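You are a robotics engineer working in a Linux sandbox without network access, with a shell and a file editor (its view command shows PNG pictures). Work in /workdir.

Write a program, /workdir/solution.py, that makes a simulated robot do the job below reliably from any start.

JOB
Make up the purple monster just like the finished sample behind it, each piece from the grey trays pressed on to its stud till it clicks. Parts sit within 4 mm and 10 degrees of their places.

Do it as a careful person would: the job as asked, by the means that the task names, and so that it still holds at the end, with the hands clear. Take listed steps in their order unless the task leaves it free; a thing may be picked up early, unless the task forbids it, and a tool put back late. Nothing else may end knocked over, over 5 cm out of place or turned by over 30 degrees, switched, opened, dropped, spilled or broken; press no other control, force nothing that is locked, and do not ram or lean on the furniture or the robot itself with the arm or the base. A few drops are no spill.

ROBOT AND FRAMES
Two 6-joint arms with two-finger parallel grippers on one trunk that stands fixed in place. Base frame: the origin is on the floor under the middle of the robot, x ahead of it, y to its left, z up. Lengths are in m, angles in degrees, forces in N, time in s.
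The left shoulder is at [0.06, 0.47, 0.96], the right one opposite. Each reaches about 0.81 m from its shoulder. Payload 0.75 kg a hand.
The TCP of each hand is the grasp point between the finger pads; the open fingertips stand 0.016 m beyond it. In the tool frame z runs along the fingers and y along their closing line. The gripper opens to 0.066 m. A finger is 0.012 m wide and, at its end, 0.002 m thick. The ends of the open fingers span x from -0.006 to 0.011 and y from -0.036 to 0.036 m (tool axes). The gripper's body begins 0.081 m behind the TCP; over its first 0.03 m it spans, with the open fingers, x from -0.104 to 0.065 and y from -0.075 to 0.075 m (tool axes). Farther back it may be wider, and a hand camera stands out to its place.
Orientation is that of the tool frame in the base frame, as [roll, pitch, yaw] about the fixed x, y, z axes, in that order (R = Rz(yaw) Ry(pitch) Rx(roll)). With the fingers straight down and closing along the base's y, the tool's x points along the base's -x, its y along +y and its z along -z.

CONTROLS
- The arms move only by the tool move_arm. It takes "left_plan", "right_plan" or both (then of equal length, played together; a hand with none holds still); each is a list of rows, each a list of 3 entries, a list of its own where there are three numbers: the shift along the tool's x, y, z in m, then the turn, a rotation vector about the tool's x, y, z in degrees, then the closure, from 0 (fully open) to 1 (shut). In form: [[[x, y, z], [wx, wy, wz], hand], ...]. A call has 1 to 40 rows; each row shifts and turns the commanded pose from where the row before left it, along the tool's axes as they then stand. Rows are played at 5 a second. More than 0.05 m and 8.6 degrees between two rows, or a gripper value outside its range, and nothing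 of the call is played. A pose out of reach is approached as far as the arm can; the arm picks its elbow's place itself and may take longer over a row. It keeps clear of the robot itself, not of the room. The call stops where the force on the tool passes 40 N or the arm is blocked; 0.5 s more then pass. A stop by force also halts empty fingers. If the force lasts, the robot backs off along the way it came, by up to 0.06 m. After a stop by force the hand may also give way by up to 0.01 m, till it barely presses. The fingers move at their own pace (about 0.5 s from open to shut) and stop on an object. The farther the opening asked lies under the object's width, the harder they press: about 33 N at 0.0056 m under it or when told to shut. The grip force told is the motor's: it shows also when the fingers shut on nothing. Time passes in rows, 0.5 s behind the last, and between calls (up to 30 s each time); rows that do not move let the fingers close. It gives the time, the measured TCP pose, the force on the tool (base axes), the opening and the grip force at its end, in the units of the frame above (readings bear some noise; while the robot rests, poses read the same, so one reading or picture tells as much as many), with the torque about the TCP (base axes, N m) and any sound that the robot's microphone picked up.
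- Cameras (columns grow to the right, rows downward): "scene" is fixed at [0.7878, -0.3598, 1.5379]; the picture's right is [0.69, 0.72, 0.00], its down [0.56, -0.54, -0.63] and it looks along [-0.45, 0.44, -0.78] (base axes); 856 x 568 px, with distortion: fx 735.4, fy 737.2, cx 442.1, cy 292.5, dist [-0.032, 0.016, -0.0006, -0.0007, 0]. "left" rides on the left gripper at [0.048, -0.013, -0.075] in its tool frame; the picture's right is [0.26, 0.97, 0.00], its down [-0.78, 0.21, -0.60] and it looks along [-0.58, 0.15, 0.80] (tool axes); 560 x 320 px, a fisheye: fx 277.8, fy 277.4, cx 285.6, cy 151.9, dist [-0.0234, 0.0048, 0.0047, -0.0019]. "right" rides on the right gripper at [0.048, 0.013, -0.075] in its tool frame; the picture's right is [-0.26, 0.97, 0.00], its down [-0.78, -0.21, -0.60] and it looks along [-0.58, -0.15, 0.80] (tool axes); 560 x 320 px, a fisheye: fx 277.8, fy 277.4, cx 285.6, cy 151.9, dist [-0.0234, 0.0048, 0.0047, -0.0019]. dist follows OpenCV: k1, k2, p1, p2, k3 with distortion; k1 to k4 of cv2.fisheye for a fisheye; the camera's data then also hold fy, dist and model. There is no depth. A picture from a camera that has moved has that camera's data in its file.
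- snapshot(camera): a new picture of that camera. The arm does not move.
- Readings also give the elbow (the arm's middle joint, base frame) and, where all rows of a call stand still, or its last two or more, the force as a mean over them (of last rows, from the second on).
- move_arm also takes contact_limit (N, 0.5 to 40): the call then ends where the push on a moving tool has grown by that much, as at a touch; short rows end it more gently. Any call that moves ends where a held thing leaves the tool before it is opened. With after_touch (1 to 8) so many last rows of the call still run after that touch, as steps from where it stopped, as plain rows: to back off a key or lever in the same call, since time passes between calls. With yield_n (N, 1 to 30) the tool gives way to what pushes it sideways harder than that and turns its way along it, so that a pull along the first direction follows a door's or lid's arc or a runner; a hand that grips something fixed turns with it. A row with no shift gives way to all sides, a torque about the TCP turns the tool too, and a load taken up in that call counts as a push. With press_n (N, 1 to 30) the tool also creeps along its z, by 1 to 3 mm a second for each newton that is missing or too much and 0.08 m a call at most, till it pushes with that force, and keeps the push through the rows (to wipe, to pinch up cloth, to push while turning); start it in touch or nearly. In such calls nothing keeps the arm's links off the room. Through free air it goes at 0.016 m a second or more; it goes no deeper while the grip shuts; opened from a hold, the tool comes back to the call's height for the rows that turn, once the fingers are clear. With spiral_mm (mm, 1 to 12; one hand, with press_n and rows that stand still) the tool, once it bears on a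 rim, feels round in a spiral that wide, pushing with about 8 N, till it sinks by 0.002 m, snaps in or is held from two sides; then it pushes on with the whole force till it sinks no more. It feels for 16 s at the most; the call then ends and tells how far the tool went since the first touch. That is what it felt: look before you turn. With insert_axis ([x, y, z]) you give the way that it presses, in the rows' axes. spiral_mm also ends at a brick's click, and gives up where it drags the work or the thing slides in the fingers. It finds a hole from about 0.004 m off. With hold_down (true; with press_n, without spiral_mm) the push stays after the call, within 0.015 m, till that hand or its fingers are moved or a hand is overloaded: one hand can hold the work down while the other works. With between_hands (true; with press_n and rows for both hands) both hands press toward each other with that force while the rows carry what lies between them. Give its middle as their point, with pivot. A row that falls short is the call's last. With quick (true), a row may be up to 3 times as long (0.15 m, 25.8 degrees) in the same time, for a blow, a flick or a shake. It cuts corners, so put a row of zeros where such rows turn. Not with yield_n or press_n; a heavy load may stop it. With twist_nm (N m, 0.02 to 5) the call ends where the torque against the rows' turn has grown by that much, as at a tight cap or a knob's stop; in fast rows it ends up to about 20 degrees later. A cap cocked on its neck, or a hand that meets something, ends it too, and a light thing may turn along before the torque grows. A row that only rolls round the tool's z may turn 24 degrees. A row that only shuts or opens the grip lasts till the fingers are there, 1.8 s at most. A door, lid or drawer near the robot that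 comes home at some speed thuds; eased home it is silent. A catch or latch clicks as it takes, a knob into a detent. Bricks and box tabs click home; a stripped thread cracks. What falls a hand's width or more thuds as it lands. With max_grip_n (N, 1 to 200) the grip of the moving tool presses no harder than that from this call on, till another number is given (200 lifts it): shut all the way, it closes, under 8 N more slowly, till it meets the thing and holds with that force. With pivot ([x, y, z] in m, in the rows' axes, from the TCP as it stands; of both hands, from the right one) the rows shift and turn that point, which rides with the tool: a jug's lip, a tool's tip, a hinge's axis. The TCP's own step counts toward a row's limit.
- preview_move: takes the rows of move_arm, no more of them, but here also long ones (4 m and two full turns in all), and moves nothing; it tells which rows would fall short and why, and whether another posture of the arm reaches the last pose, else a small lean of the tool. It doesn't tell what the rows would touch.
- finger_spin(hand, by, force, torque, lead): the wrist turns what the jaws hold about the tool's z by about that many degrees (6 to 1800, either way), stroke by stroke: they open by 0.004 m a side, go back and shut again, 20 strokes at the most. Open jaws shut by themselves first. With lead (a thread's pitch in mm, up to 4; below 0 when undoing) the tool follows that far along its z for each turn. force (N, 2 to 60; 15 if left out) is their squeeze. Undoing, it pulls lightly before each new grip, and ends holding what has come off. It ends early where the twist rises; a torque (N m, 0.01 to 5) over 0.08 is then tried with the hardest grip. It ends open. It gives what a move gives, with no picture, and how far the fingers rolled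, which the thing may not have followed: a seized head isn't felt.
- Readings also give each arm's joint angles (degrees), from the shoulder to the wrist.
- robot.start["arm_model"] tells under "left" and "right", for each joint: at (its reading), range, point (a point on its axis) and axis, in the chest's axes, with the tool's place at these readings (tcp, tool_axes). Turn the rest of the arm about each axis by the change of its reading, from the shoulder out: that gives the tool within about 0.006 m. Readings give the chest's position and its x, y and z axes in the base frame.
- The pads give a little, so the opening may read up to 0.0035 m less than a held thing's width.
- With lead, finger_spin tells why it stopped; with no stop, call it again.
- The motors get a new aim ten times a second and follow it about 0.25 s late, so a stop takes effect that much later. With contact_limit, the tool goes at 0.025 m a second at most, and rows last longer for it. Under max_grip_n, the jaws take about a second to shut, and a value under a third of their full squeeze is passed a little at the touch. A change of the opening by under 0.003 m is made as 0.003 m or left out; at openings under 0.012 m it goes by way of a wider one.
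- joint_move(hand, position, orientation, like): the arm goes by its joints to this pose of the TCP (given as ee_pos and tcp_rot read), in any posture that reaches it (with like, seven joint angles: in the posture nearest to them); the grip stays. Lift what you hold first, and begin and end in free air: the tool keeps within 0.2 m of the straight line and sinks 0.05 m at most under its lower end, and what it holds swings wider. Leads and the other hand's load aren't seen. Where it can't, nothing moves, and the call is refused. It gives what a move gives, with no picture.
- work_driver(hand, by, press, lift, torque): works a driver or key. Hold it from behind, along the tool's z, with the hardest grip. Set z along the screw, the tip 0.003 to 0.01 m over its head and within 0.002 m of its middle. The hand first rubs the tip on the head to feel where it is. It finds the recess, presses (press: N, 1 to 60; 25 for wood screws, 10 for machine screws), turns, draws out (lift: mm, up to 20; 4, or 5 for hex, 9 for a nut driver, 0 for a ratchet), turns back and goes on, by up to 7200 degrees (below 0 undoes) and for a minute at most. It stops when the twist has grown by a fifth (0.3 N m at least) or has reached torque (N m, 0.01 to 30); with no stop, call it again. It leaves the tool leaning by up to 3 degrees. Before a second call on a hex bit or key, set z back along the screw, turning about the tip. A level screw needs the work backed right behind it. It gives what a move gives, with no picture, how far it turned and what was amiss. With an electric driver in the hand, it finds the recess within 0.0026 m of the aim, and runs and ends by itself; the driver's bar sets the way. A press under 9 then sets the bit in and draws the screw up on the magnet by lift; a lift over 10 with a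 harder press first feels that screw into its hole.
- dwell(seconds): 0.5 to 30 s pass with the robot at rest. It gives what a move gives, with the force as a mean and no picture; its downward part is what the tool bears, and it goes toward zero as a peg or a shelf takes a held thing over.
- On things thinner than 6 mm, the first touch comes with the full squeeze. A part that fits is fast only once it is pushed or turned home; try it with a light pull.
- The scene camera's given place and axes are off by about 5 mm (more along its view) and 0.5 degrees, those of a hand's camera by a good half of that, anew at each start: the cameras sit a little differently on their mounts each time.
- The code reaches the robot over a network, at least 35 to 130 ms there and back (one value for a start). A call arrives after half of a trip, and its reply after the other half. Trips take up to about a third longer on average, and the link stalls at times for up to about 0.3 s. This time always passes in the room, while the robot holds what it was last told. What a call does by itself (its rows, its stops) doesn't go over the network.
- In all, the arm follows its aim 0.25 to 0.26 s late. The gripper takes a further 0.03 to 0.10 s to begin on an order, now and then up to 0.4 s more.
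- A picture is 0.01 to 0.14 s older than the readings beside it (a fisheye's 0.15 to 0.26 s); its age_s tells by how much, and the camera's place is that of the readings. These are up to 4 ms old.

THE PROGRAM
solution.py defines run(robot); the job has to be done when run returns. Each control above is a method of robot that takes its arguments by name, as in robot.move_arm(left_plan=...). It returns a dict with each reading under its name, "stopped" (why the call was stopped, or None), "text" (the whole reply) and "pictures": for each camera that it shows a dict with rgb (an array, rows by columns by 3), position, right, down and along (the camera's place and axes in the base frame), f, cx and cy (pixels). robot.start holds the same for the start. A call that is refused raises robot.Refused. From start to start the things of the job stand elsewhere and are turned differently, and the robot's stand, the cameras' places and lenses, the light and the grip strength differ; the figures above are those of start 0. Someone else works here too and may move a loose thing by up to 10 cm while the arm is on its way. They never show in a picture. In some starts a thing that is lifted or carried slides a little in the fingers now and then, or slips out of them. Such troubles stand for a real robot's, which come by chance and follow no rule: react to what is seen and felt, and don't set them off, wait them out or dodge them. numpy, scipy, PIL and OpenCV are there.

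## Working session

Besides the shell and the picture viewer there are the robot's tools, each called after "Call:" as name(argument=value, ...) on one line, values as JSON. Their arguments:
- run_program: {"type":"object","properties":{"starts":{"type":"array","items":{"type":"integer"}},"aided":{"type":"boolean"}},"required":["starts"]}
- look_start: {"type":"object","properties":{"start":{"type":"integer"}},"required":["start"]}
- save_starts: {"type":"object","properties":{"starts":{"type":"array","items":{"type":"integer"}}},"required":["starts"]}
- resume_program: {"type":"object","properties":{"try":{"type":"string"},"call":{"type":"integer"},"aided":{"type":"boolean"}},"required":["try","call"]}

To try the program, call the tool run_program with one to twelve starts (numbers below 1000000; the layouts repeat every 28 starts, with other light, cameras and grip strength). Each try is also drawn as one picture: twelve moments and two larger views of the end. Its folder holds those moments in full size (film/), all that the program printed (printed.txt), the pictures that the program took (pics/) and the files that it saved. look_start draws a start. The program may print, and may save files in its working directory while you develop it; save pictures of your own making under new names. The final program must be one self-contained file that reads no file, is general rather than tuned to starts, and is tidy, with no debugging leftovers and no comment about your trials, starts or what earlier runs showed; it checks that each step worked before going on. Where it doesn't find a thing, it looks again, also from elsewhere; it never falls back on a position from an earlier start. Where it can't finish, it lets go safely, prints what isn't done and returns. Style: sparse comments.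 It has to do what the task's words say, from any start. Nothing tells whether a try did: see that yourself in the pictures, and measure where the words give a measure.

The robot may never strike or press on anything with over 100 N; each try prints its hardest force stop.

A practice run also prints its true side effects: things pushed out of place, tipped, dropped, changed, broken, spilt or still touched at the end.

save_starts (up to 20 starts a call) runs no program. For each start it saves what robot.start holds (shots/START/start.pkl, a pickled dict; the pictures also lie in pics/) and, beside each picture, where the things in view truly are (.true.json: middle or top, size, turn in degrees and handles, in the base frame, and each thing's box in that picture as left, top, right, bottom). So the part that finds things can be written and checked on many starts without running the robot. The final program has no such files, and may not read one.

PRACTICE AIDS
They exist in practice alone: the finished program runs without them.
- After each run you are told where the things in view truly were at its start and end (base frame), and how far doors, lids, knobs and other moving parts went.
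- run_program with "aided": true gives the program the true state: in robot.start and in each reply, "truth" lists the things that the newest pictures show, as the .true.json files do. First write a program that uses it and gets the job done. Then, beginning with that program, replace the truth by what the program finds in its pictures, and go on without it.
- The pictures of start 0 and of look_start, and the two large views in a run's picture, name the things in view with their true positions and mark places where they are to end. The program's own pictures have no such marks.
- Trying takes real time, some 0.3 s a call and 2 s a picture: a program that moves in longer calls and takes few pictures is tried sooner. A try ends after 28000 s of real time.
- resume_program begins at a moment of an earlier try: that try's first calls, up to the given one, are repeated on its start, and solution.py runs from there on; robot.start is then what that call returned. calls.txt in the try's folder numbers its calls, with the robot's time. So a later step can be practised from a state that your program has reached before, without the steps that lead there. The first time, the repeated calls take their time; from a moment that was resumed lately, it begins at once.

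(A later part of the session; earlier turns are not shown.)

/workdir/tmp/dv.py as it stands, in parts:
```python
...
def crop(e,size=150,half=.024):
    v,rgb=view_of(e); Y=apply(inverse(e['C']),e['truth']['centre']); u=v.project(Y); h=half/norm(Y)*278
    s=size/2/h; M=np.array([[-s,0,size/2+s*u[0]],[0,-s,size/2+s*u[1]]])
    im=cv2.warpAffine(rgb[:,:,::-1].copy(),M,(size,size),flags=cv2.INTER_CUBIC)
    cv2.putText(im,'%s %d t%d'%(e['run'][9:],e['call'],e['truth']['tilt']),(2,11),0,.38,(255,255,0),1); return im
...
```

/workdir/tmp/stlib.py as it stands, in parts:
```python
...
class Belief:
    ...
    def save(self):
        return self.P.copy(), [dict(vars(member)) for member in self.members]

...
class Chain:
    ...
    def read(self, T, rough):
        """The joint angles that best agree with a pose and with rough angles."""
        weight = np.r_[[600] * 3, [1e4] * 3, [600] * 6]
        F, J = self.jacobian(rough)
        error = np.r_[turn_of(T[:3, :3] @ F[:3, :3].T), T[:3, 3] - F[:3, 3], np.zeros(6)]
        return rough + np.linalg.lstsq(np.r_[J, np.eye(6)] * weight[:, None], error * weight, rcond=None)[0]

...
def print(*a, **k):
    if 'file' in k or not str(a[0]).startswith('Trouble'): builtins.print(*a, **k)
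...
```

View /workdir/tmp/last163.png

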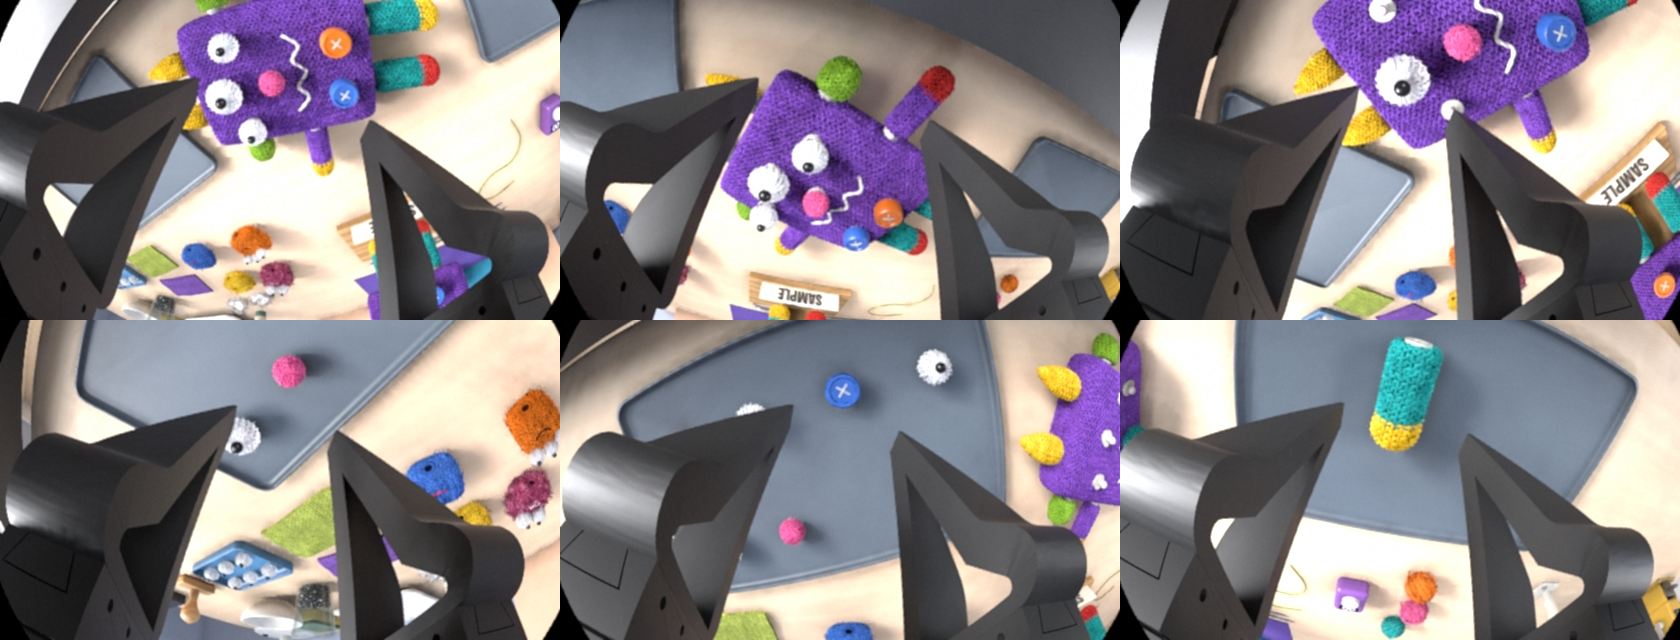

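Call:
run_program(starts=[170,171,172,173,174,176,177,178,179,182,183,184])

```text
start 170: the program ran to its end; ended at 1452 s after 665 calls; force stops 0; side effects: none; picture: runs/058_start170/film.png
truly, at the start (base frame, m): monster body middle [0.407, 0.205, 0.771], turned -41.0 degrees; monster big eye middle [0.355, -0.193, 0.766], turned -81.0 degrees; monster nose middle [0.347, -0.138, 0.762], turned -81.0 degrees; monster small eye middle [0.249, -0.038, 0.765], turned -81.0 degrees; monster belly button middle [0.258, -0.092, 0.76], turned -81.0 degrees; monster horn middle [0.384, 0.614, 0.765], turned 81.0 degrees; monster ear middle [0.328, -0.025, 0.766], turned -81.0 degrees; monster yellow-handed arm middle [0.292, 0.487, 0.764], turned -95.0 degrees; monster red-footed leg middle [0.307, 0.651, 0.767], turned -95.0 degrees; monster small eye middle [0.267, -0.146, 0.765], turned -81.0 degrees; monster belly button middle [0.276, -0.201, 0.76], turned -81.0 degrees; monster horn middle [0.376, 0.52, 0.765], turned 81.0 degrees; monster ear middle [0.338, -0.084, 0.766], turned -81.0 degrees; monster red-handed arm middle [0.3, 0.596, 0.764], turned -95.0 degrees; monster yellow-footed leg middle [0.298, 0.541, 0.767], turned -95.0 degrees; face tray middle [0.302, -0.115, 0.755], turned -81.0 degrees
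truly, at the end (base frame, m): monster body middle [0.355, 0.159, 0.771], turned 164.0 degrees; monster big eye middle [0.344, 0.119, 0.808], turned -23.0 degrees; monster nose middle [0.354, 0.153, 0.804], turned -50.0 degrees; monster small eye middle [0.38, 0.12, 0.807], turned -105.0 degrees; monster belly button middle [0.385, 0.194, 0.801], turned -14.0 degrees; monster horn middle [0.306, 0.076, 0.771], turned 164.0 degrees; monster ear middle [0.276, 0.144, 0.771], turned 74.0 degrees; monster yellow-handed arm middle [0.444, 0.15, 0.771], turned -106.0 degrees; monster red-footed leg middle [0.407, 0.25, 0.771], turned -16.0 degrees; monster small eye middle [0.314, 0.139, 0.807], turned -42.0 degrees; monster belly button middle [0.348, 0.204, 0.801], turned -14.0 degrees; monster horn middle [0.354, 0.063, 0.771], turned -16.0 degrees; monster ear middle [0.415, 0.104, 0.771], turned -106.0 degrees; monster red-handed arm middle [0.275, 0.198, 0.771], turned 74.0 degrees; monster yellow-footed leg middle [0.359, 0.264, 0.771], turned -16.0 degrees; limb tray middle [0.327, 0.564, 0.755], turned -95.0 degrees
All pieces are on.

start 171: the program ran to its end; ended at 1282 s after 621 calls; force stops 0; side effects: none; picture: runs/058_start171/film.png
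truly, at the start (base frame, m): monster body middle [0.381, 0.173, 0.771], turned 61.0 degrees; monster big eye middle [0.335, -0.155, 0.766], turned -93.0 degrees; monster nose middle [0.337, -0.1, 0.762], turned -93.0 degrees; monster small eye middle [0.262, 0.019, 0.765], turned -93.0 degrees; monster belly button middle [0.26, -0.036, 0.76], turned -93.0 degrees; monster horn middle [0.38, 0.579, 0.765], turned 80.0 degrees; monster ear middle [0.342, 0.015, 0.766], turned -93.0 degrees; monster yellow-handed arm middle [0.286, 0.453, 0.764], turned -96.0 degrees; monster red-footed leg middle [0.304, 0.617, 0.767], turned -96.0 degrees; monster small eye middle [0.257, -0.091, 0.765], turned -93.0 degrees; monster belly button middle [0.255, -0.146, 0.76], turned -93.0 degrees; monster horn middle [0.371, 0.484, 0.765], turned 80.0 degrees; monster ear middle [0.34, -0.045, 0.766], turned -93.0 degrees; monster red-handed arm middle [0.296, 0.563, 0.764], turned -96.0 degrees; monster yellow-footed leg middle [0.293, 0.508, 0.767], turned -96.0 degrees; face tray middle [0.299, -0.068, 0.755], turned -93.0 degrees
truly, at the end (base frame, m): monster body middle [0.344, 0.178, 0.771], turned 164.0 degrees; monster big eye middle [0.333, 0.139, 0.808], turned -82.0 degrees; monster nose middle [0.343, 0.172, 0.804], turned -76.0 degrees; monster small eye middle [0.369, 0.14, 0.807], turned 119.0 degrees; monster belly button middle [0.374, 0.214, 0.801], turned 165.0 degrees; monster horn middle [0.295, 0.096, 0.771], turned -16.0 degrees; monster ear middle [0.265, 0.163, 0.771], turned 74.0 degrees; monster yellow-handed arm middle [0.433, 0.17, 0.771], turned -106.0 degrees; monster red-footed leg middle [0.396, 0.27, 0.771], turned -16.0 degrees; monster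 small eye middle [0.303, 0.159, 0.807], turned -11.0 degrees; monster belly button middle [0.337, 0.224, 0.801], turned -15.0 degrees; monster horn middle [0.343, 0.083, 0.771], turned -16.0 degrees; monster ear middle [0.404, 0.124, 0.771], turned -106.0 degrees; monster red-handed arm middle [0.264, 0.217, 0.771], turned 74.0 degrees; monster yellow-footed leg middle [0.348, 0.283, 0.771], turned -16.0 degrees; limb tray middle [0.323, 0.53, 0.755], turned -96.0 degrees
All pieces are on.

start 172: the program ran to its end; ended at 1559 s after 736 calls; force stops 0; side effects: none; picture: runs/058_start172/film.png
truly, at the start (base frame, m): monster body middle [0.446, 0.205, 0.771], turned -171.0 degrees; monster big eye middle [0.419, -0.19, 0.766], turned -78.0 degrees; monster nose middle [0.407, -0.136, 0.762], turned -78.0 degrees; monster small eye middle [0.305, -0.039, 0.765], turned -78.0 degrees; monster belly button middle [0.317, -0.093, 0.76], turned -78.0 degrees; monster horn middle [0.392, 0.568, 0.765], turned 93.0 degrees; monster ear middle [0.384, -0.023, 0.766], turned -78.0 degrees; monster yellow-handed arm middle [0.328, 0.424, 0.764], turned -83.0 degrees; monster red-footed leg middle [0.309, 0.588, 0.767], turned -83.0 degrees; monster small eye middle [0.328, -0.147, 0.765], turned -78.0 degrees; monster belly button middle [0.339, -0.201, 0.76], turned -78.0 degrees; monster horn middle [0.404, 0.473, 0.765], turned 93.0 degrees; monster ear middle [0.396, -0.082, 0.766], turned -78.0 degrees; monster red-handed arm middle [0.314, 0.533, 0.764], turned -83.0 degrees; monster yellow-footed leg middle [0.323, 0.479, 0.767], turned -83.0 degrees; finished sample middle [0.63, 0.169, 0.887], turned -90.0 degrees
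truly, at the end (base frame, m): monster body middle [0.372, 0.142, 0.771], turned 164.0 degrees; monster big eye middle [0.36, 0.103, 0.808], turned -96.0 degrees; monster nose middle [0.37, 0.136, 0.804], turned -53.0 degrees; monster small eye middle [0.396, 0.104, 0.807], turned -31.0 degrees; monster belly button middle [0.401, 0.177, 0.801], turned -15.0 degrees; monster horn middle [0.371, 0.047, 0.771], turned 164.0 degrees; monster ear middle [0.292, 0.127, 0.771], turned 74.0 degrees; monster yellow-handed arm middle [0.461, 0.133, 0.771], turned -106.0 degrees; monster red-footed leg middle [0.424, 0.234, 0.771], turned -16.0 degrees; monster small eye middle [0.331, 0.123, 0.807], turned -55.0 degrees; monster belly button middle [0.365, 0.188, 0.801], turned -15.0 degrees; monster horn middle [0.322, 0.06, 0.771], turned -16.0 degrees; monster ear middle [0.431, 0.088, 0.771], turned -106.0 degrees; monster red-handed arm middle [0.292, 0.182, 0.771], turned 74.0 degrees; monster yellow-footed leg middle [0.376, 0.247, 0.771], turned -16.0 degrees; limb tray middle [0.347, 0.507, 0.755], turned -83.0 degrees
truly, parts that move: row counter button slides from 0 (shut) to 4 (open) mm: -0 at the start, -0 to -0 on the way, -0 at the end
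Trouble: the body is not where it was.
All pieces are on.

start 173: the program ran to its end; ended at 1473 s after 702 calls; force stops 0; side effects: none; picture: runs/058_start173/film.png
truly, at the start (base frame, m): monster body middle [0.533, 0.153, 0.771], turned -152.0 degrees; monster big eye middle [0.533, -0.256, 0.766], turned -86.0 degrees; monster nose middle [0.529, -0.201, 0.762], turned -86.0 degrees; monster small eye middle [0.44, -0.092, 0.765], turned -86.0 degrees; monster belly button middle [0.445, -0.147, 0.76], turned -86.0 degrees; monster horn middle [0.541, 0.57, 0.765], turned 91.0 degrees; monster ear middle [0.52, -0.086, 0.766], turned -86.0 degrees; monster yellow-handed arm middle [0.472, 0.429, 0.764], turned -85.0 degrees; monster red-footed leg middle [0.459, 0.593, 0.767], turned -85.0 degrees; monster small eye middle [0.449, -0.202, 0.765], turned -86.0 degrees; monster belly button middle [0.453, -0.257, 0.76], turned -86.0 degrees; monster horn middle [0.55, 0.476, 0.765], turned 91.0 degrees; monster ear middle [0.525, -0.146, 0.766], turned -86.0 degrees; monster red-handed arm middle [0.462, 0.538, 0.764], turned -85.0 degrees; monster yellow-footed leg middle [0.469, 0.484, 0.767], turned -85.0 degrees; face tray middle [0.487, -0.174, 0.755], turned -86.0 degrees
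truly, at the end (base frame, m): monster body middle [0.445, 0.1, 0.771], turned 165.0 degrees; monster big eye middle [0.434, 0.061, 0.808], turned -70.0 degrees; monster nose middle [0.444, 0.095, 0.804], turned -114.0 degrees; monster small eye middle [0.47, 0.062, 0.807], turned -30.0 degrees; monster belly button middle [0.475, 0.136, 0.801], turned -18.0 degrees; monster horn middle [0.397, 0.018, 0.771], turned -15.0 degrees; monster ear middle [0.366, 0.085, 0.771], turned 75.0 degrees; monster yellow-handed arm middle [0.534, 0.092, 0.771], turned -105.0 degrees; monster red-footed leg middle [0.497, 0.192, 0.771], turned -15.0 degrees; monster small eye middle [0.405, 0.081, 0.807], turned -147.0 degrees; monster belly button middle [0.438, 0.146, 0.801], turned -108.0 degrees; monster horn middle [0.445, 0.005, 0.771], turned 165.0 degrees; monster ear middle [0.506, 0.046, 0.771], turned -105.0 degrees; monster red-handed arm middle [0.365, 0.139, 0.771], turned 75.0 degrees; monster yellow-footed leg middle [0.449, 0.206, 0.771], turned -15.0 degrees; limb tray middle [0.494, 0.511, 0.755], turned -85.0 degrees
All pieces are on.

start 174: the program ran to its end; ended at 1398 s after 660 calls; force stops 0; side effects: none; picture: runs/058_start174/film.png
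truly, at the start (base frame, m): monster body middle [0.502, 0.246, 0.771], turned -14.0 degrees; monster big eye middle [0.42, -0.21, 0.766], turned -92.0 degrees; monster nose middle [0.422, -0.155, 0.762], turned -92.0 degrees; monster small eye middle [0.346, -0.037, 0.765], turned -92.0 degrees; monster belly button middle [0.344, -0.092, 0.76], turned -92.0 degrees; monster horn middle [0.491, 0.551, 0.765], turned 81.0 degrees; monster ear middle [0.426, -0.04, 0.766], turned -92.0 degrees; monster yellow-handed arm middle [0.399, 0.424, 0.764], turned -95.0 degrees; monster red-footed leg middle [0.415, 0.588, 0.767], turned -95.0 degrees; monster small eye middle [0.342, -0.147, 0.765], turned -92.0 degrees; monster belly button middle [0.34, -0.202, 0.76], turned -92.0 degrees; monster horn middle [0.484, 0.457, 0.765], turned 81.0 degrees; monster ear middle [0.424, -0.1, 0.766], turned -92.0 degrees; monster red-handed arm middle [0.408, 0.533, 0.764], turned -95.0 degrees; monster yellow-footed leg middle [0.406, 0.479, 0.767], turned -95.0 degrees; face tray middle [0.383, -0.123, 0.755], turned -92.0 degrees
truly, at the end (base frame, m): monster body middle [0.376, 0.143, 0.771], turned 163.0 degrees; monster big eye middle [0.364, 0.104, 0.808], turned -85.0 degrees; monster nose middle [0.374, 0.138, 0.804], turned -118.0 degrees; monster small eye middle [0.335, 0.125, 0.807], turned -70.0 degrees; monster belly button middle [0.407, 0.178, 0.801], turned -106.0 degrees; monster horn middle [0.325, 0.063, 0.771], turned 163.0 degrees; monster ear middle [0.296, 0.131, 0.771], turned 73.0 degrees; monster yellow-handed arm middle [0.465, 0.132, 0.771], turned -107.0 degrees; monster red-footed leg middle [0.431, 0.233, 0.771], turned -17.0 degrees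; monster small eye middle [0.4, 0.105, 0.807], turned -29.0 degrees; monster belly button middle [0.371, 0.189, 0.801], turned -108.0 degrees; monster horn middle [0.372, 0.048, 0.771], turned 163.0 degrees; monster ear middle [0.434, 0.087, 0.771], turned -107.0 degrees; monster red-handed arm middle [0.297, 0.185, 0.771], turned 73.0 degrees; monster yellow-footed leg middle [0.383, 0.248, 0.771], turned -17.0 degrees; limb tray middle [0.435, 0.501, 0.755], turned -95.0 degrees
Trouble: the body is not where it was.
All pieces are on.

start 176: the program ran to its end; ended at 1538 s after 738 calls; force stops 0; side effects: none; picture: runs/058_start176/film.png
truly, at the start (base frame, m): monster body middle [0.485, 0.264, 0.771], turned -161.0 degrees; monster big eye middle [0.433, -0.204, 0.766], turned -97.0 degrees; monster nose middle [0.44, -0.149, 0.762], turned -97.0 degrees; monster small eye middle [0.375, -0.025, 0.765], turned -97.0 degrees; monster belly button middle [0.368, -0.08, 0.76], turned -97.0 degrees; monster horn middle [0.464, 0.627, 0.765], turned 93.0 degrees; monster ear middle [0.455, -0.035, 0.766], turned -97.0 degrees; monster yellow-handed arm middle [0.399, 0.484, 0.764], turned -83.0 degrees; monster red-footed leg middle [0.382, 0.648, 0.767], turned -83.0 degrees; monster small eye middle [0.361, -0.134, 0.765], turned -97.0 degrees; monster belly button middle [0.354, -0.189, 0.76], turned -97.0 degrees; monster horn middle [0.476, 0.533, 0.765], turned 93.0 degrees; monster ear middle [0.447, -0.095, 0.766], turned -97.0 degrees; monster red-handed arm middle [0.386, 0.593, 0.764], turned -83.0 degrees; monster yellow-footed leg middle [0.395, 0.539, 0.767], turned -83.0 degrees; face tray middle [0.404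, -0.114, 0.755], turned -97.0 degrees
truly, at the end (base frame, m): monster body middle [0.361, 0.154, 0.771], turned 163.0 degrees; monster big eye middle [0.349, 0.115, 0.808], turned -78.0 degrees; monster nose middle [0.359, 0.148, 0.804], turned -52.0 degrees; monster small eye middle [0.32, 0.136, 0.807], turned -94.0 degrees; monster belly button middle [0.392, 0.189, 0.801], turned -106.0 degrees; monster horn middle [0.358, 0.059, 0.771], turned -17.0 degrees; monster ear middle [0.419, 0.098, 0.771], turned -107.0 degrees; monster yellow-handed arm middle [0.45, 0.143, 0.771], turned -107.0 degrees; monster red-footed leg middle [0.415, 0.244, 0.771], turned -17.0 degrees; monster small eye middle [0.385, 0.115, 0.807], turned -175.0 degrees; monster belly button middle [0.356, 0.2, 0.801], turned -15.0 degrees; monster horn middle [0.31, 0.073, 0.771], turned -17.0 degrees; monster ear middle [0.281, 0.141, 0.771], turned 73.0 degrees; monster red-handed arm middle [0.282, 0.196, 0.771], turned 73.0 degrees; monster yellow-footed leg middle [0.368, 0.259, 0.771], turned -17.0 degrees; limb tray middle [0.42, 0.567, 0.755], turned -83.0 degrees
Trouble: the red-handed arm is not where it was.
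Trouble: the right arm does not reach.
All pieces are on.

start 177: the program ran to its end; ended at 1410 s after 685 calls; force stops 0; side effects: none; picture: runs/058_start177/film.png
truly, at the start (base frame, m): monster body middle [0.5, 0.193, 0.771], turned 86.0 degrees; monster big eye middle [0.492, -0.185, 0.766], turned -97.0 degrees; monster nose middle [0.498, -0.131, 0.762], turned -97.0 degrees; monster small eye middle [0.432, -0.007, 0.765], turned -97.0 degrees; monster belly button middle [0.426, -0.062, 0.76], turned -97.0 degrees; monster horn middle [0.524, 0.506, 0.765], turned 74.0 degrees; monster ear middle [0.512, -0.017, 0.766], turned -97.0 degrees; monster yellow-handed arm middle [0.417, 0.391, 0.764], turned -102.0 degrees; monster red-footed leg middle [0.452, 0.552, 0.767], turned -102.0 degrees; monster small eye middle [0.419, -0.116, 0.765], turned -97.0 degrees; monster belly button middle [0.413, -0.171, 0.76], turned -97.0 degrees; monster horn middle [0.505, 0.413, 0.765], turned 74.0 degrees; monster ear middle [0.505, -0.076, 0.766], turned -97.0 degrees; monster red-handed arm middle [0.439, 0.498, 0.764], turned -102.0 degrees; monster yellow-footed leg middle [0.43, 0.444, 0.767], turned -102.0 degrees; face tray middle [0.462, -0.096, 0.755], turned -97.0 degrees
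truly, at the end (base frame, m): monster body middle [0.416, 0.16, 0.771], turned 170.0 degrees; monster big eye middle [0.409, 0.12, 0.808], turned -15.0 degrees; monster nose middle [0.415, 0.154, 0.804], turned -16.0 degrees; monster small eye middle [0.377, 0.137, 0.807], turned -91.0 degrees; monster belly button middle [0.442, 0.198, 0.801], turned -102.0 degrees; monster horn middle [0.375, 0.074, 0.771], turned 170.0 degrees; monster ear middle [0.339, 0.138, 0.771], turned 80.0 degrees; monster yellow-handed arm middle [0.505, 0.16, 0.771], turned -100.0 degrees; monster red-footed leg middle [0.459, 0.256, 0.771], turned -10.0 degrees; monster small eye middle [0.444, 0.125, 0.807], turned 172.0 degrees; monster belly button middle [0.405, 0.205, 0.801], turned -101.0 degrees; monster horn middle [0.424, 0.065, 0.771], turned -10.0 degrees; monster ear middle [0.481, 0.112, 0.771], turned -100.0 degrees; monster red-handed arm middle [0.333, 0.191, 0.771], turned 80.0 degrees; monster yellow-footed leg middle [0.41, 0.265, 0.771], turned -10.0 degrees; limb tray middle [0.462, 0.463, 0.755], turned -102.0 degrees
All pieces are on.

start 178: the program ran to its end; ended at 1477 s after 687 calls; force stops 0; side effects: none; picture: runs/058_start178/film.png
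truly, at the start (base frame, m): monster body middle [0.458, 0.243, 0.771], turned 91.0 degrees; monster big eye middle [0.421, -0.151, 0.766], turned -84.0 degrees; monster nose middle [0.416, -0.096, 0.762], turned -84.0 degrees; monster small eye middle [0.325, 0.01, 0.765], turned -84.0 degrees; monster belly button middle [0.331, -0.044, 0.76], turned -84.0 degrees; monster horn middle [0.397, 0.611, 0.765], turned 92.0 degrees; monster ear middle [0.405, 0.018, 0.766], turned -84.0 degrees; monster yellow-handed arm middle [0.329, 0.469, 0.764], turned -84.0 degrees; monster red-footed leg middle [0.314, 0.634, 0.767], turned -84.0 degrees; monster small eye middle [0.336, -0.099, 0.765], turned -84.0 degrees; monster belly button middle [0.341, -0.154, 0.76], turned -84.0 degrees; monster horn middle [0.406, 0.517, 0.765], turned 92.0 degrees; monster ear middle [0.411, -0.042, 0.766], turned -84.0 degrees; monster red-handed arm middle [0.318, 0.579, 0.764], turned -84.0 degrees; monster yellow-footed leg middle [0.326, 0.524, 0.767], turned -84.0 degrees; face tray middle [0.373, -0.07, 0.755], turned -84.0 degrees
truly, at the end (base frame, m): monster body middle [0.333, 0.179, 0.771], turned 161.0 degrees; monster big eye middle [0.319, 0.14, 0.808], turned -82.0 degrees; monster nose middle [0.331, 0.173, 0.804], turned -71.0 degrees; monster small eye middle [0.291, 0.162, 0.807], turned -78.0 degrees; monster belly button middle [0.365, 0.212, 0.801], turned -19.0 degrees; monster horn middle [0.279, 0.1, 0.771], turned 161.0 degrees; monster ear middle [0.253, 0.168, 0.771], turned 71.0 degrees; monster yellow-handed arm middle [0.421, 0.165, 0.771], turned -109.0 degrees; monster red-footed leg middle [0.39, 0.267, 0.771], turned -19.0 degrees; monster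 small eye middle [0.355, 0.139, 0.807], turned -39.0 degrees; monster belly button middle [0.329, 0.225, 0.801], turned -19.0 degrees; monster horn middle [0.326, 0.083, 0.771], turned -19.0 degrees; monster ear middle [0.389, 0.121, 0.771], turned -109.0 degrees; monster red-handed arm middle [0.255, 0.223, 0.771], turned 71.0 degrees; monster yellow-footed leg middle [0.343, 0.284, 0.771], turned -19.0 degrees; limb tray middle [0.35, 0.552, 0.755], turned -84.0 degrees
truly, parts that move: knitting mill crank turns from 0 (shut) to 360 (open) degrees: 0 at the start, 0 to 0 on the way, 0 at the end; row counter button slides from 0 (shut) to 4 (open) mm: -0 at the start, -0 to -0 on the way, -0 at the end
Trouble: the body is not where it was.
All pieces are on.

start 179: the program ran to its end; ended at 1536 s after 761 calls; force stops 0; side effects: none; picture: runs/058_start179/film.png
truly, at the start (base frame, m): monster body middle [0.49, 0.168, 0.771], turned 170.0 degrees; monster big eye middle [0.545, -0.173, 0.766], turned -89.0 degrees; monster nose middle [0.544, -0.118, 0.762], turned -89.0 degrees; monster small eye middle [0.463, -0.004, 0.765], turned -89.0 degrees; monster belly button middle [0.464, -0.059, 0.76], turned -89.0 degrees; monster horn middle [0.589, 0.52, 0.765], turned 82.0 degrees; monster ear middle [0.543, -0.003, 0.766], turned -89.0 degrees; monster yellow-handed arm middle [0.499, 0.392, 0.764], turned -94.0 degrees; monster red-footed leg middle [0.512, 0.556, 0.767], turned -94.0 degrees; monster small eye middle [0.464, -0.114, 0.765], turned -89.0 degrees; monster belly button middle [0.465, -0.169, 0.76], turned -89.0 degrees; monster horn middle [0.583, 0.426, 0.765], turned 82.0 degrees; monster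 ear middle [0.544, -0.063, 0.766], turned -89.0 degrees; monster red-handed arm middle [0.506, 0.502, 0.764], turned -94.0 degrees; monster yellow-footed leg middle [0.504, 0.447, 0.767], turned -94.0 degrees; face tray middle [0.504, -0.089, 0.755], turned -89.0 degrees
truly, at the end (base frame, m): monster body middle [0.486, 0.159, 0.771], turned 158.0 degrees; monster big eye middle [0.471, 0.121, 0.808], turned -130.0 degrees; monster nose middle [0.484, 0.154, 0.804], turned -60.0 degrees; monster small eye middle [0.443, 0.144, 0.807], turned -68.0 degrees; monster belly button middle [0.519, 0.191, 0.801], turned -108.0 degrees; monster horn middle [0.429, 0.082, 0.771], turned -22.0 degrees; monster ear middle [0.406, 0.152, 0.771], turned 68.0 degrees; monster yellow-handed arm middle [0.574, 0.142, 0.771], turned -112.0 degrees; monster red-footed leg middle [0.547, 0.245, 0.771], turned -22.0 degrees; monster small eye middle [0.507, 0.119, 0.807], turned -44.0 degrees; monster belly button middle [0.484, 0.205, 0.801], turned -109.0 degrees; monster horn middle [0.475, 0.064, 0.771], turned -22.0 degrees; monster ear middle [0.54, 0.099, 0.771], turned -112.0 degrees; monster red-handed arm middle [0.41, 0.206, 0.771], turned 68.0 degrees; monster yellow-footed leg middle [0.5, 0.263, 0.771], turned -22.0 degrees; limb tray middle [0.534, 0.47, 0.755], turned -94.0 degrees
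Trouble: the big eye sits badly in the hand.
All pieces are on.

start 182: the program ran to its end; ended at 1387 s after 675 calls; force stops 0; side effects: none; picture: runs/058_start182/film.png
truly, at the start (base frame, m): monster body middle [0.585, 0.194, 0.771], turned -5.0 degrees; monster big eye middle [0.473, -0.251, 0.766], turned -88.0 degrees; monster nose middle [0.471, -0.196, 0.762], turned -88.0 degrees; monster small eye middle [0.387, -0.084, 0.765], turned -88.0 degrees; monster belly button middle [0.389, -0.139, 0.76], turned -88.0 degrees; monster horn middle [0.512, 0.57, 0.765], turned 96.0 degrees; monster ear middle [0.467, -0.081, 0.766], turned -88.0 degrees; monster yellow-handed arm middle [0.454, 0.424, 0.764], turned -80.0 degrees; monster red-footed leg middle [0.428, 0.587, 0.767], turned -80.0 degrees; monster small eye middle [0.391, -0.194, 0.765], turned -88.0 degrees; monster belly button middle [0.393, -0.249, 0.76], turned -88.0 degrees; monster horn middle [0.528, 0.476, 0.765], turned 96.0 degrees; monster ear middle [0.469, -0.141, 0.766], turned -88.0 degrees; monster red-handed arm middle [0.435, 0.532, 0.764], turned -80.0 degrees; monster yellow-footed leg middle [0.447, 0.478, 0.767], turned -80.0 degrees; face tray middle [0.43, -0.167, 0.755], turned -88.0 degrees
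truly, at the end (base frame, m): monster body middle [0.446, 0.086, 0.771], turned 162.0 degrees; monster big eye middle [0.433, 0.047, 0.808], turned -81.0 degrees; monster nose middle [0.444, 0.081, 0.804], turned -123.0 degrees; monster small eye middle [0.404, 0.068, 0.807], turned -79.0 degrees; monster belly button middle [0.477, 0.121, 0.801], turned -107.0 degrees; monster horn middle [0.394, 0.006, 0.771], turned -18.0 degrees; monster ear middle [0.366, 0.074, 0.771], turned 72.0 degrees; monster yellow-handed arm middle [0.534, 0.075, 0.771], turned -108.0 degrees; monster red-footed leg middle [0.501, 0.176, 0.771], turned -18.0 degrees; monster small eye middle [0.469, 0.047, 0.807], turned -134.0 degrees; monster belly button middle [0.441, 0.132, 0.801], turned 63.0 degrees; monster horn middle [0.441, -0.009, 0.771], turned -18.0 degrees; monster ear middle [0.504, 0.03, 0.771], turned -108.0 degrees; monster red-handed arm middle [0.367, 0.129, 0.771], turned 72.0 degrees; monster yellow-footed leg middle [0.454, 0.191, 0.771], turned -18.0 degrees; limb tray middle [0.47, 0.507, 0.755], turned -80.0 degrees
truly, parts that move: knitting mill crank turns from 0 (shut) to 360 (open) degrees: 0 at the start, 0 to 0 on the way, 0 at the end
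All pieces are on.

start 183: the program ran to its end; ended at 1334 s after 645 calls; force stops 0; side effects: none; picture: runs/058_start183/film.png
truly, at the start (base frame, m): monster body middle [0.425, 0.207, 0.771], turned 124.0 degrees; monster big eye middle [0.436, -0.126, 0.766], turned -87.0 degrees; monster nose middle [0.433, -0.072, 0.762], turned -87.0 degrees; monster small eye middle [0.347, 0.039, 0.765], turned -87.0 degrees; monster belly button middle [0.35, -0.016, 0.76], turned -87.0 degrees; monster horn middle [0.438, 0.603, 0.765], turned 84.0 degrees; monster ear middle [0.427, 0.043, 0.766], turned -87.0 degrees; monster yellow-handed arm middle [0.352, 0.471, 0.764], turned -92.0 degrees; monster red-footed leg middle [0.359, 0.636, 0.767], turned -92.0 degrees; monster small eye middle [0.353, -0.071, 0.765], turned -87.0 degrees; monster belly button middle [0.356, -0.126, 0.76], turned -87.0 degrees; monster horn middle [0.434, 0.508, 0.765], turned 84.0 degrees; monster ear middle [0.43, -0.017, 0.766], turned -87.0 degrees; monster red-handed arm middle [0.355, 0.581, 0.764], turned -92.0 degrees; monster yellow-footed leg middle [0.355, 0.526, 0.767], turned -92.0 degrees; face tray middle [0.392, -0.044, 0.755], turned -87.0 degrees
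truly, at the end (base frame, m): monster body middle [0.351, 0.204, 0.771], turned 163.0 degrees; monster big eye middle [0.339, 0.165, 0.808], turned -93.0 degrees; monster nose middle [0.349, 0.198, 0.804], turned -107.0 degrees; monster small eye middle [0.31, 0.186, 0.807], turned -80.0 degrees; monster belly button middle [0.382, 0.238, 0.801], turned -108.0 degrees; monster horn middle [0.3, 0.123, 0.771], turned 163.0 degrees; monster ear middle [0.271, 0.191, 0.771], turned 73.0 degrees; monster yellow-handed arm middle [0.44, 0.193, 0.771], turned -107.0 degrees; monster red-footed leg middle [0.405, 0.294, 0.771], turned -17.0 degrees; monster small eye middle [0.374, 0.165, 0.807], turned -55.0 degrees; monster belly button middle [0.345, 0.25, 0.801], turned -17.0 degrees; monster horn middle [0.347, 0.108, 0.771], turned 163.0 degrees; monster ear middle [0.409, 0.148, 0.771], turned -107.0 degrees; monster red-handed arm middle [0.272, 0.246, 0.771], turned 73.0 degrees; monster yellow-footed leg middle [0.358, 0.309, 0.771], turned -17.0 degrees; limb tray middle [0.384, 0.55, 0.755], turned -92.0 degrees
truly, parts that move: row counter button slides from 0 (shut) to 4 (open) mm: -0 at the start, -0 to -0 on the way, -0 at the end
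All pieces are on.

start 184: the program ran to its end; ended at 1195 s after 588 calls; force stops 0; side effects: none; picture: runs/058_start184/film.png
truly, at the start (base frame, m): monster body middle [0.355, 0.272, 0.771], turned 37.0 degrees; monster big eye middle [0.4, -0.074, 0.766], turned -92.0 degrees; monster nose middle [0.401, -0.019, 0.762], turned -92.0 degrees; monster small eye middle [0.324, 0.098, 0.765], turned -92.0 degrees; monster belly button middle [0.323, 0.043, 0.76], turned -92.0 degrees; monster horn middle [0.385, 0.667, 0.765], turned 90.0 degrees; monster ear middle [0.404, 0.096, 0.766], turned -92.0 degrees; monster yellow-handed arm middle [0.314, 0.527, 0.764], turned -86.0 degrees; monster red-footed leg middle [0.304, 0.692, 0.767], turned -86.0 degrees; monster small eye middle [0.321, -0.012, 0.765], turned -92.0 degrees; monster belly button middle [0.32, -0.067, 0.76], turned -92.0 degrees; monster horn middle [0.392, 0.572, 0.765], turned 90.0 degrees; monster ear middle [0.403, 0.036, 0.766], turned -92.0 degrees; monster red-handed arm middle [0.306, 0.637, 0.764], turned -86.0 degrees; monster yellow-footed leg middle [0.312, 0.582, 0.767], turned -86.0 degrees; face tray middle [0.362, 0.012, 0.755], turned -92.0 degrees
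truly, at the end (base frame, m): monster body middle [0.313, 0.263, 0.771], turned 157.0 degrees; monster big eye middle [0.297, 0.225, 0.808], turned -110.0 degrees; monster nose middle [0.31, 0.258, 0.804], turned -67.0 degrees; monster small eye middle [0.27, 0.249, 0.807], turned -100.0 degrees; monster belly button middle [0.347, 0.294, 0.801], turned -112.0 degrees; monster horn middle [0.299, 0.168, 0.771], turned 157.0 degrees; monster ear middle [0.232, 0.258, 0.771], turned 67.0 degrees; monster yellow-handed arm middle [0.4, 0.243, 0.771], turned -113.0 degrees; monster red-footed leg middle [0.376, 0.347, 0.771], turned -23.0 degrees; monster small eye middle [0.332, 0.222, 0.807], turned -61.0 degrees; monster belly button middle [0.312, 0.309, 0.801], turned -113.0 degrees; monster horn middle [0.253, 0.188, 0.771], turned 157.0 degrees; monster ear middle [0.365, 0.201, 0.771], turned -113.0 degrees; monster red-handed arm middle [0.238, 0.312, 0.771], turned 67.0 degrees; monster yellow-footed leg middle [0.33, 0.367, 0.771], turned -23.0 degrees; limb tray middle [0.338, 0.609, 0.755], turned -86.0 degrees
All pieces are on.
```

```bash
cd /workdir/tmp && python - <<'E'
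s=open('meas57.py').read()
head,tail=s.split("D={",1)[0],"R={}"+s.split("R={}",1)[1]
D='''D={170:((.355,.159,164),".344 .119 .354 .153 .38 .12 .385 .194 .306 .076 .276 .144 .444 .15 .407 .25 .314 .139 .348 .204 .354 .063 .415 .104 .275 .198 .359 .264"),
171:((.344,.178,164),".333 .139 .343 .172 .369 .14 .374 .214 .295 .096 .265 .163 .433 .17 .396 .27 .303 .159 .337 .224 .343 .083 .404 .124 .264 .217 .348 .283"),
172:((.372,.142,164),".36 .103 .37 .136 .396 .104 .401 .177 .371 .047 .292 .127 .461 .133 .424 .234 .331 .123 .365 .188 .322 .06 .431 .088 .292 .182 .376 .247"),
173:((.445,.1,165),".434 .061 .444 .095 .47 .062 .475 .136 .397 .018 .366 .085 .534 .092 .497 .192 .405 .081 .438 .146 .445 .005 .506 .046 .365 .139 .449 .206"),
174:((.376,.143,163),".364 .104 .374 .138 .335 .125 .407 .178 .325 .063 .296 .131 .465 .132 .431 .233 .4 .105 .371 .189 .372 .048 .434 .087 .297 .185 .383 .248"),
176:((.361,.154,163),".349 .115 .359 .148 .32 .136 .392 .189 .358 .059 .419 .098 .45 .143 .415 .244 .385 .115 .356 .2 .31 .073 .281 .141 .282 .196 .368 .259"),
177:((.416,.16,170),".409 .12 .415 .154 .377 .137 .442 .198 .375 .074 .339 .138 .505 .16 .459 .256 .444 .125 .405 .205 .424 .065 .481 .112 .333 .191 .41 .265"),
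178:((.333,.179,161),".319 .14 .331 .173 .291 .162 .365 .212 .279 .1 .253 .168 .421 .165 .39 .267 .355 .139 .329 .225 .326 .083 .389 .121 .255 .223 .343 .284"),
179:((.486,.159,158),".471 .121 .484 .154 .443 .144 .519 .191 .429 .082 .406 .152 .574 .142 .547 .245 .507 .119 .484 .205 .475 .064 .54 .099 .41 .206 .5 .263"),
182:((.446,.086,162),".433 .047 .444 .081 .404 .068 .477 .121 .394 .006 .366 .074 .534 .075 .501 .176 .469 .047 .441 .132 .441 -.009 .504 .03 .367 .129 .454 .191"),
183:((.351,.204,163),".339 .165 .349 .198 .31 .186 .382 .238 .3 .123 .271 .191 .44 .193 .405 .294 .374 .165 .345 .25 .347 .108 .409 .148 .272 .246 .358 .309"),
184:((.313,.263,157),".297 .225 .31 .258 .27 .249 .347 .294 .299 .168 .232 .258 .4 .243 .376 .347 .332 .222 .312 .309 .253 .188 .365 .201 .238 .312 .33 .367")}
'''
open('meas58.py','w').write(head+D+tail)
E
python meas58.py | cut -c1-200; cd /workdir; grep -n "def stitches" -A32 src/f_sight.py
python - <<'E'
from PIL import Image, ImageDraw
import glob,os,json
fs=sorted([f for f in glob.glob('runs/058_start182/pics/*.png') if 'scene' not in f],key=lambda f:int(os.path.basename(f).split('_')[0]))
import numpy as np,cv2
out=[]
for f in fs[len(fs)//2:]:
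    a=np.array(Image.open(f).convert('RGB')); h=cv2.cvtColor(a,cv2.COLOR_RGB2HSV)[60:230,220:380]
    n=((h[...,0]>6)&(h[...,0]<17)&(h[...,1]>170)&(h[...,2]>120)).sum()
    if n>500: out.append(f)
print([os.path.basename(f) for f in out])
S=Image.new('RGB',(240*7,240*((len(out)+6)//7)))
for k,f in enumerate(out):
    im=Image.open(f).convert('RGB').crop((210,50,390,230)).resize((240,240)); ImageDraw.Draw(im).text((3,3),os.path.basename(f),fill=(255,255,0)); S.paste(im,(240*(k%7),240*(k//7)))
S.save('tmp/b182.png')
E
```

```text
[[0.2, 40.8], [0.3, 6.0], [34.1, 29.7], [19.2, -42.0], [25.0, 92.2], [72.2, 36.2], [88.0, -15.5], [25.2, -102.1], [33.9, 29.8], [18.9, -42.3], [24.9, 92.3], [72.4, 36.2], [87.8, -16.3], [24.8, -102.4]
170 max off 1.3 mm sides yellow arm/red leg/red arm/yellow leg [-1. -1.  1.  1.] pairs opposite [True, True, True, True]
171 max off 1.3 mm sides yellow arm/red leg/red arm/yellow leg [-1. -1.  1.  1.] pairs opposite [True, True, True, True]
172 max off 1.0 mm sides yellow arm/red leg/red arm/yellow leg [-1. -1.  1.  1.] pairs opposite [True, True, True, True]
173 max off 1.6 mm sides yellow arm/red leg/red arm/yellow leg [-1. -1.  1.  1.] pairs opposite [True, True, True, True]
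174 max off 1.5 mm sides yellow arm/red leg/red arm/yellow leg [-1. -1.  1.  1.] pairs opposite [True, True, True, True]
176 max off 0.8 mm sides yellow arm/red leg/red arm/yellow leg [-1. -1.  1.  1.] pairs opposite [True, True, True, True]
177 max off 1.2 mm sides yellow arm/red leg/red arm/yellow leg [-1. -1.  1.  1.] pairs opposite [True, True, True, True]
178 max off 0.9 mm sides yellow arm/red leg/red arm/yellow leg [-1. -1.  1.  1.] pairs opposite [True, True, True, True]
179 max off 1.7 mm sides yellow arm/red leg/red arm/yellow leg [-1. -1.  1.  1.] pairs opposite [True, True, True, True]
182 max off 1.5 mm sides yellow arm/red leg/red arm/yellow leg [-1. -1.  1.  1.] pairs opposite [True, True, True, True]
183 max off 0.9 mm sides yellow arm/red leg/red arm/yellow leg [-1. -1.  1.  1.] pairs opposite [True, True, True, True]
184 max off 1.1 mm sides yellow arm/red leg/red arm/yellow leg [-1. -1.  1.  1.] pairs opposite [True, True, True, True]
217:    def stitches(self, button):
218-        """The angle of a button's cross about its axis; None if the picture does not show it clearly."""
219-        rings = revolve([(PROFILES['button'][-1][0], r) for r in (2, 2.7, 3.4, 4.1)], 48)
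220-        T = inverse(self.camera.world) @ button.world
221-        U = self.view.project(apply(T, square(2.1 * MM, 0.35 * MM).reshape(-1, 1, 3) + rings))
222-        in_view = norm(T[:3, 3]) < 0.26 and unit(T[:3, 3]) @ T[:3, 2] < -0.4 and self.view.within(U).all()
223-        held = button.parent is self.camera.parent
224-        if in_view and (held or sample(self.view.mask(*button.colours), U).mean() > 0.35):
225-            waves = np.fft.rfft(1 - sample(self.view.hsv[1], U).reshape(-1, 4, 48).mean(1)) / 48
226-            wave = waves[np.abs(waves[:, 4]).argmax()]
227-            if abs(wave[4]) > max(0.025, *np.abs(wave[[1, 2, 3, 5]])):
228-                return -np.angle(wave[4]) / 4
229-        return None
230-
231-    def compare(self, piece):
232-        """For each posture of a piece, the area (mm2) by which the picture shows its colour and its pupil there."""
233-        cell, sight_line = 0.5 * MM, piece.middle - self.camera.world[:3, 3]
234-        A, half = axes_along(unit(sight_line)), int(piece.solids[0].radius / cell) + 6
235-        grid = square((half + 6) * cell, cell)
236-        U, plain = self.pixels(piece, piece.middle + grid @ A.T)
237-        inner, outer = plain & (norm(grid) < 0.35 * piece.width), plain & (norm(grid) > 0.7 * piece.width)
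238-        if min(inner.sum(), outer.sum()) < 100:
239-            return np.zeros(len(piece.postures))
240-        layer = max((sample(field, U) for field in self.view.fields(piece.colours)),
241-                    key=lambda layer: np.median(layer[inner]) - np.median(layer[outer]))
242-        colour, dark = 2 * layer - 1, 0 * layer
243-        if piece.kind in PUPILS:
244-            on, off = np.median(layer[inner]), np.median(layer[outer])
245-            colour = np.clip((layer - (on + off) / 2) / max(on - off, 0.5), -0.5, 0.5)
246-            dark = cv2.morphologyEx(sample(self.view.mask('black'), U), cv2.MORPH_TOPHAT, np.ones((25, 25), np.uint8))
247-            dark = np.clip(2.5 * dark - 1.5, -1.5, 1.5)
248-        scores = []
249-        for R in piece.postures:
['405_left.png', '552_left.png', '592_right.png', '594_right.png', '596_right.png', '599_right.png', '601_right.png', '604_right.png', '606_right.png', '608_right.png', '610_right.png', '612_right.png', '614_right.png', '616_right.png', '623_right.png', '625_right.png', '635_right.png', '649_right.png', '727_left.png']
```

View /workdir/tmp/b182.png

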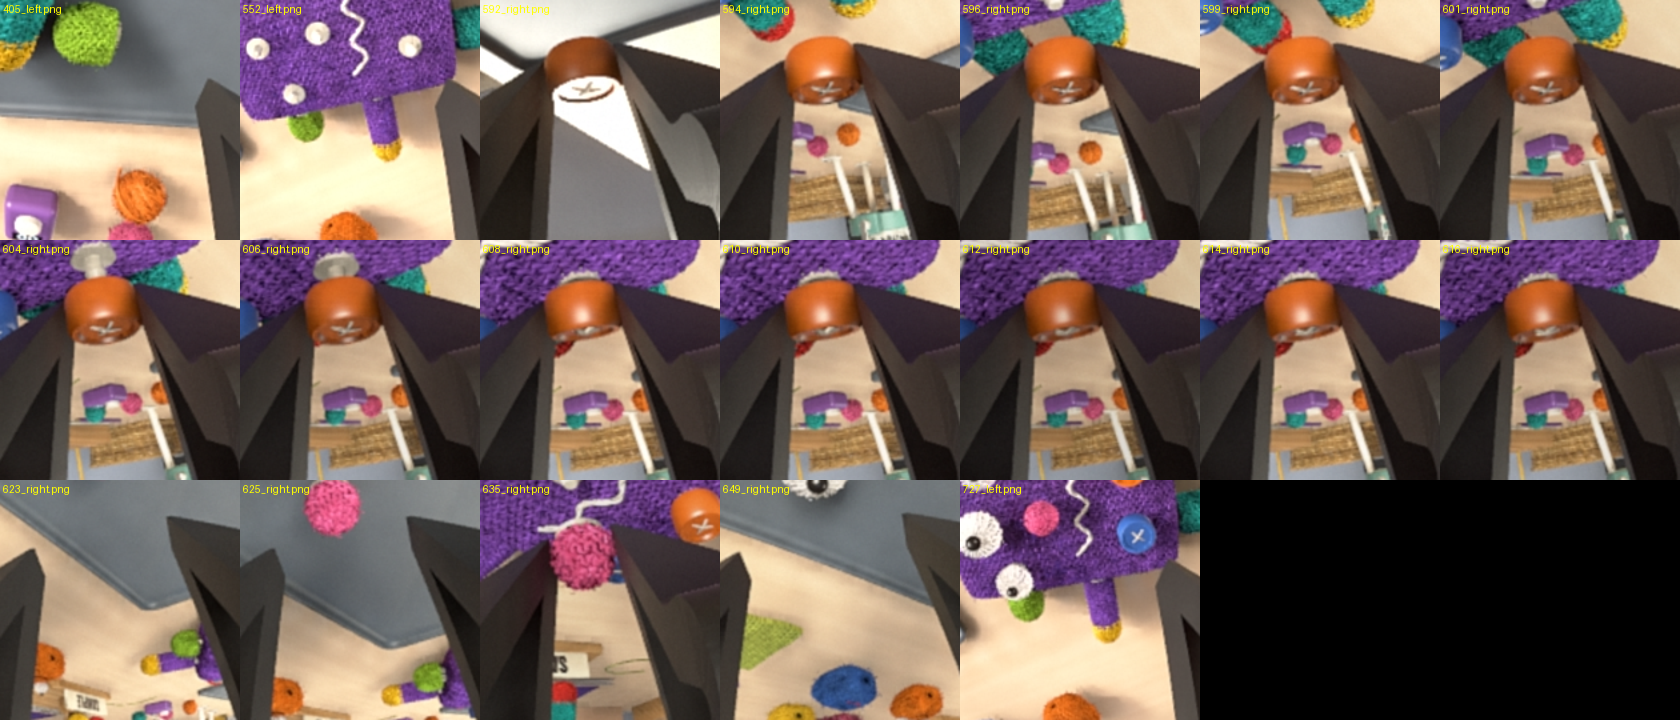

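```bash
cd /workdir && python - <<'E'
from PIL import Image
import glob
S=Image.new('RGB',(440*4,315*3))
for k,s in enumerate((170,171,172,173,174,176,177,178,179,182,183,184)):
    f=sorted(glob.glob(f'runs/058_start{s}/film/*.png'))[-1]; im=Image.open(f).convert('RGB'); w,h=im.size
    S.paste(im.crop((int(w*.2),int(h*.2),int(w*.92),int(h*.98))).resize((440,315)),(440*(k%4),315*(k//4)))
S.save('tmp/ends58.png')
E
diff solution.py runs/058_start184/solution.py && diff solution.py runs/057_start162/solution.py && echo "same file as tested"; cat runs/05[78]_*/printed.txt | sort | uniq -c
```

```text
same file as tested
     24 All pieces are on.
      1 Trouble: the big eye sits badly in the hand.
      5 Trouble: the body is not where it was.
      1 Trouble: the first ear is not where it was.
      1 Trouble: the red-handed arm is not where it was.
      1 Trouble: the right arm does not reach.
      1 Trouble: the yellow-handed arm is not where it was.
```

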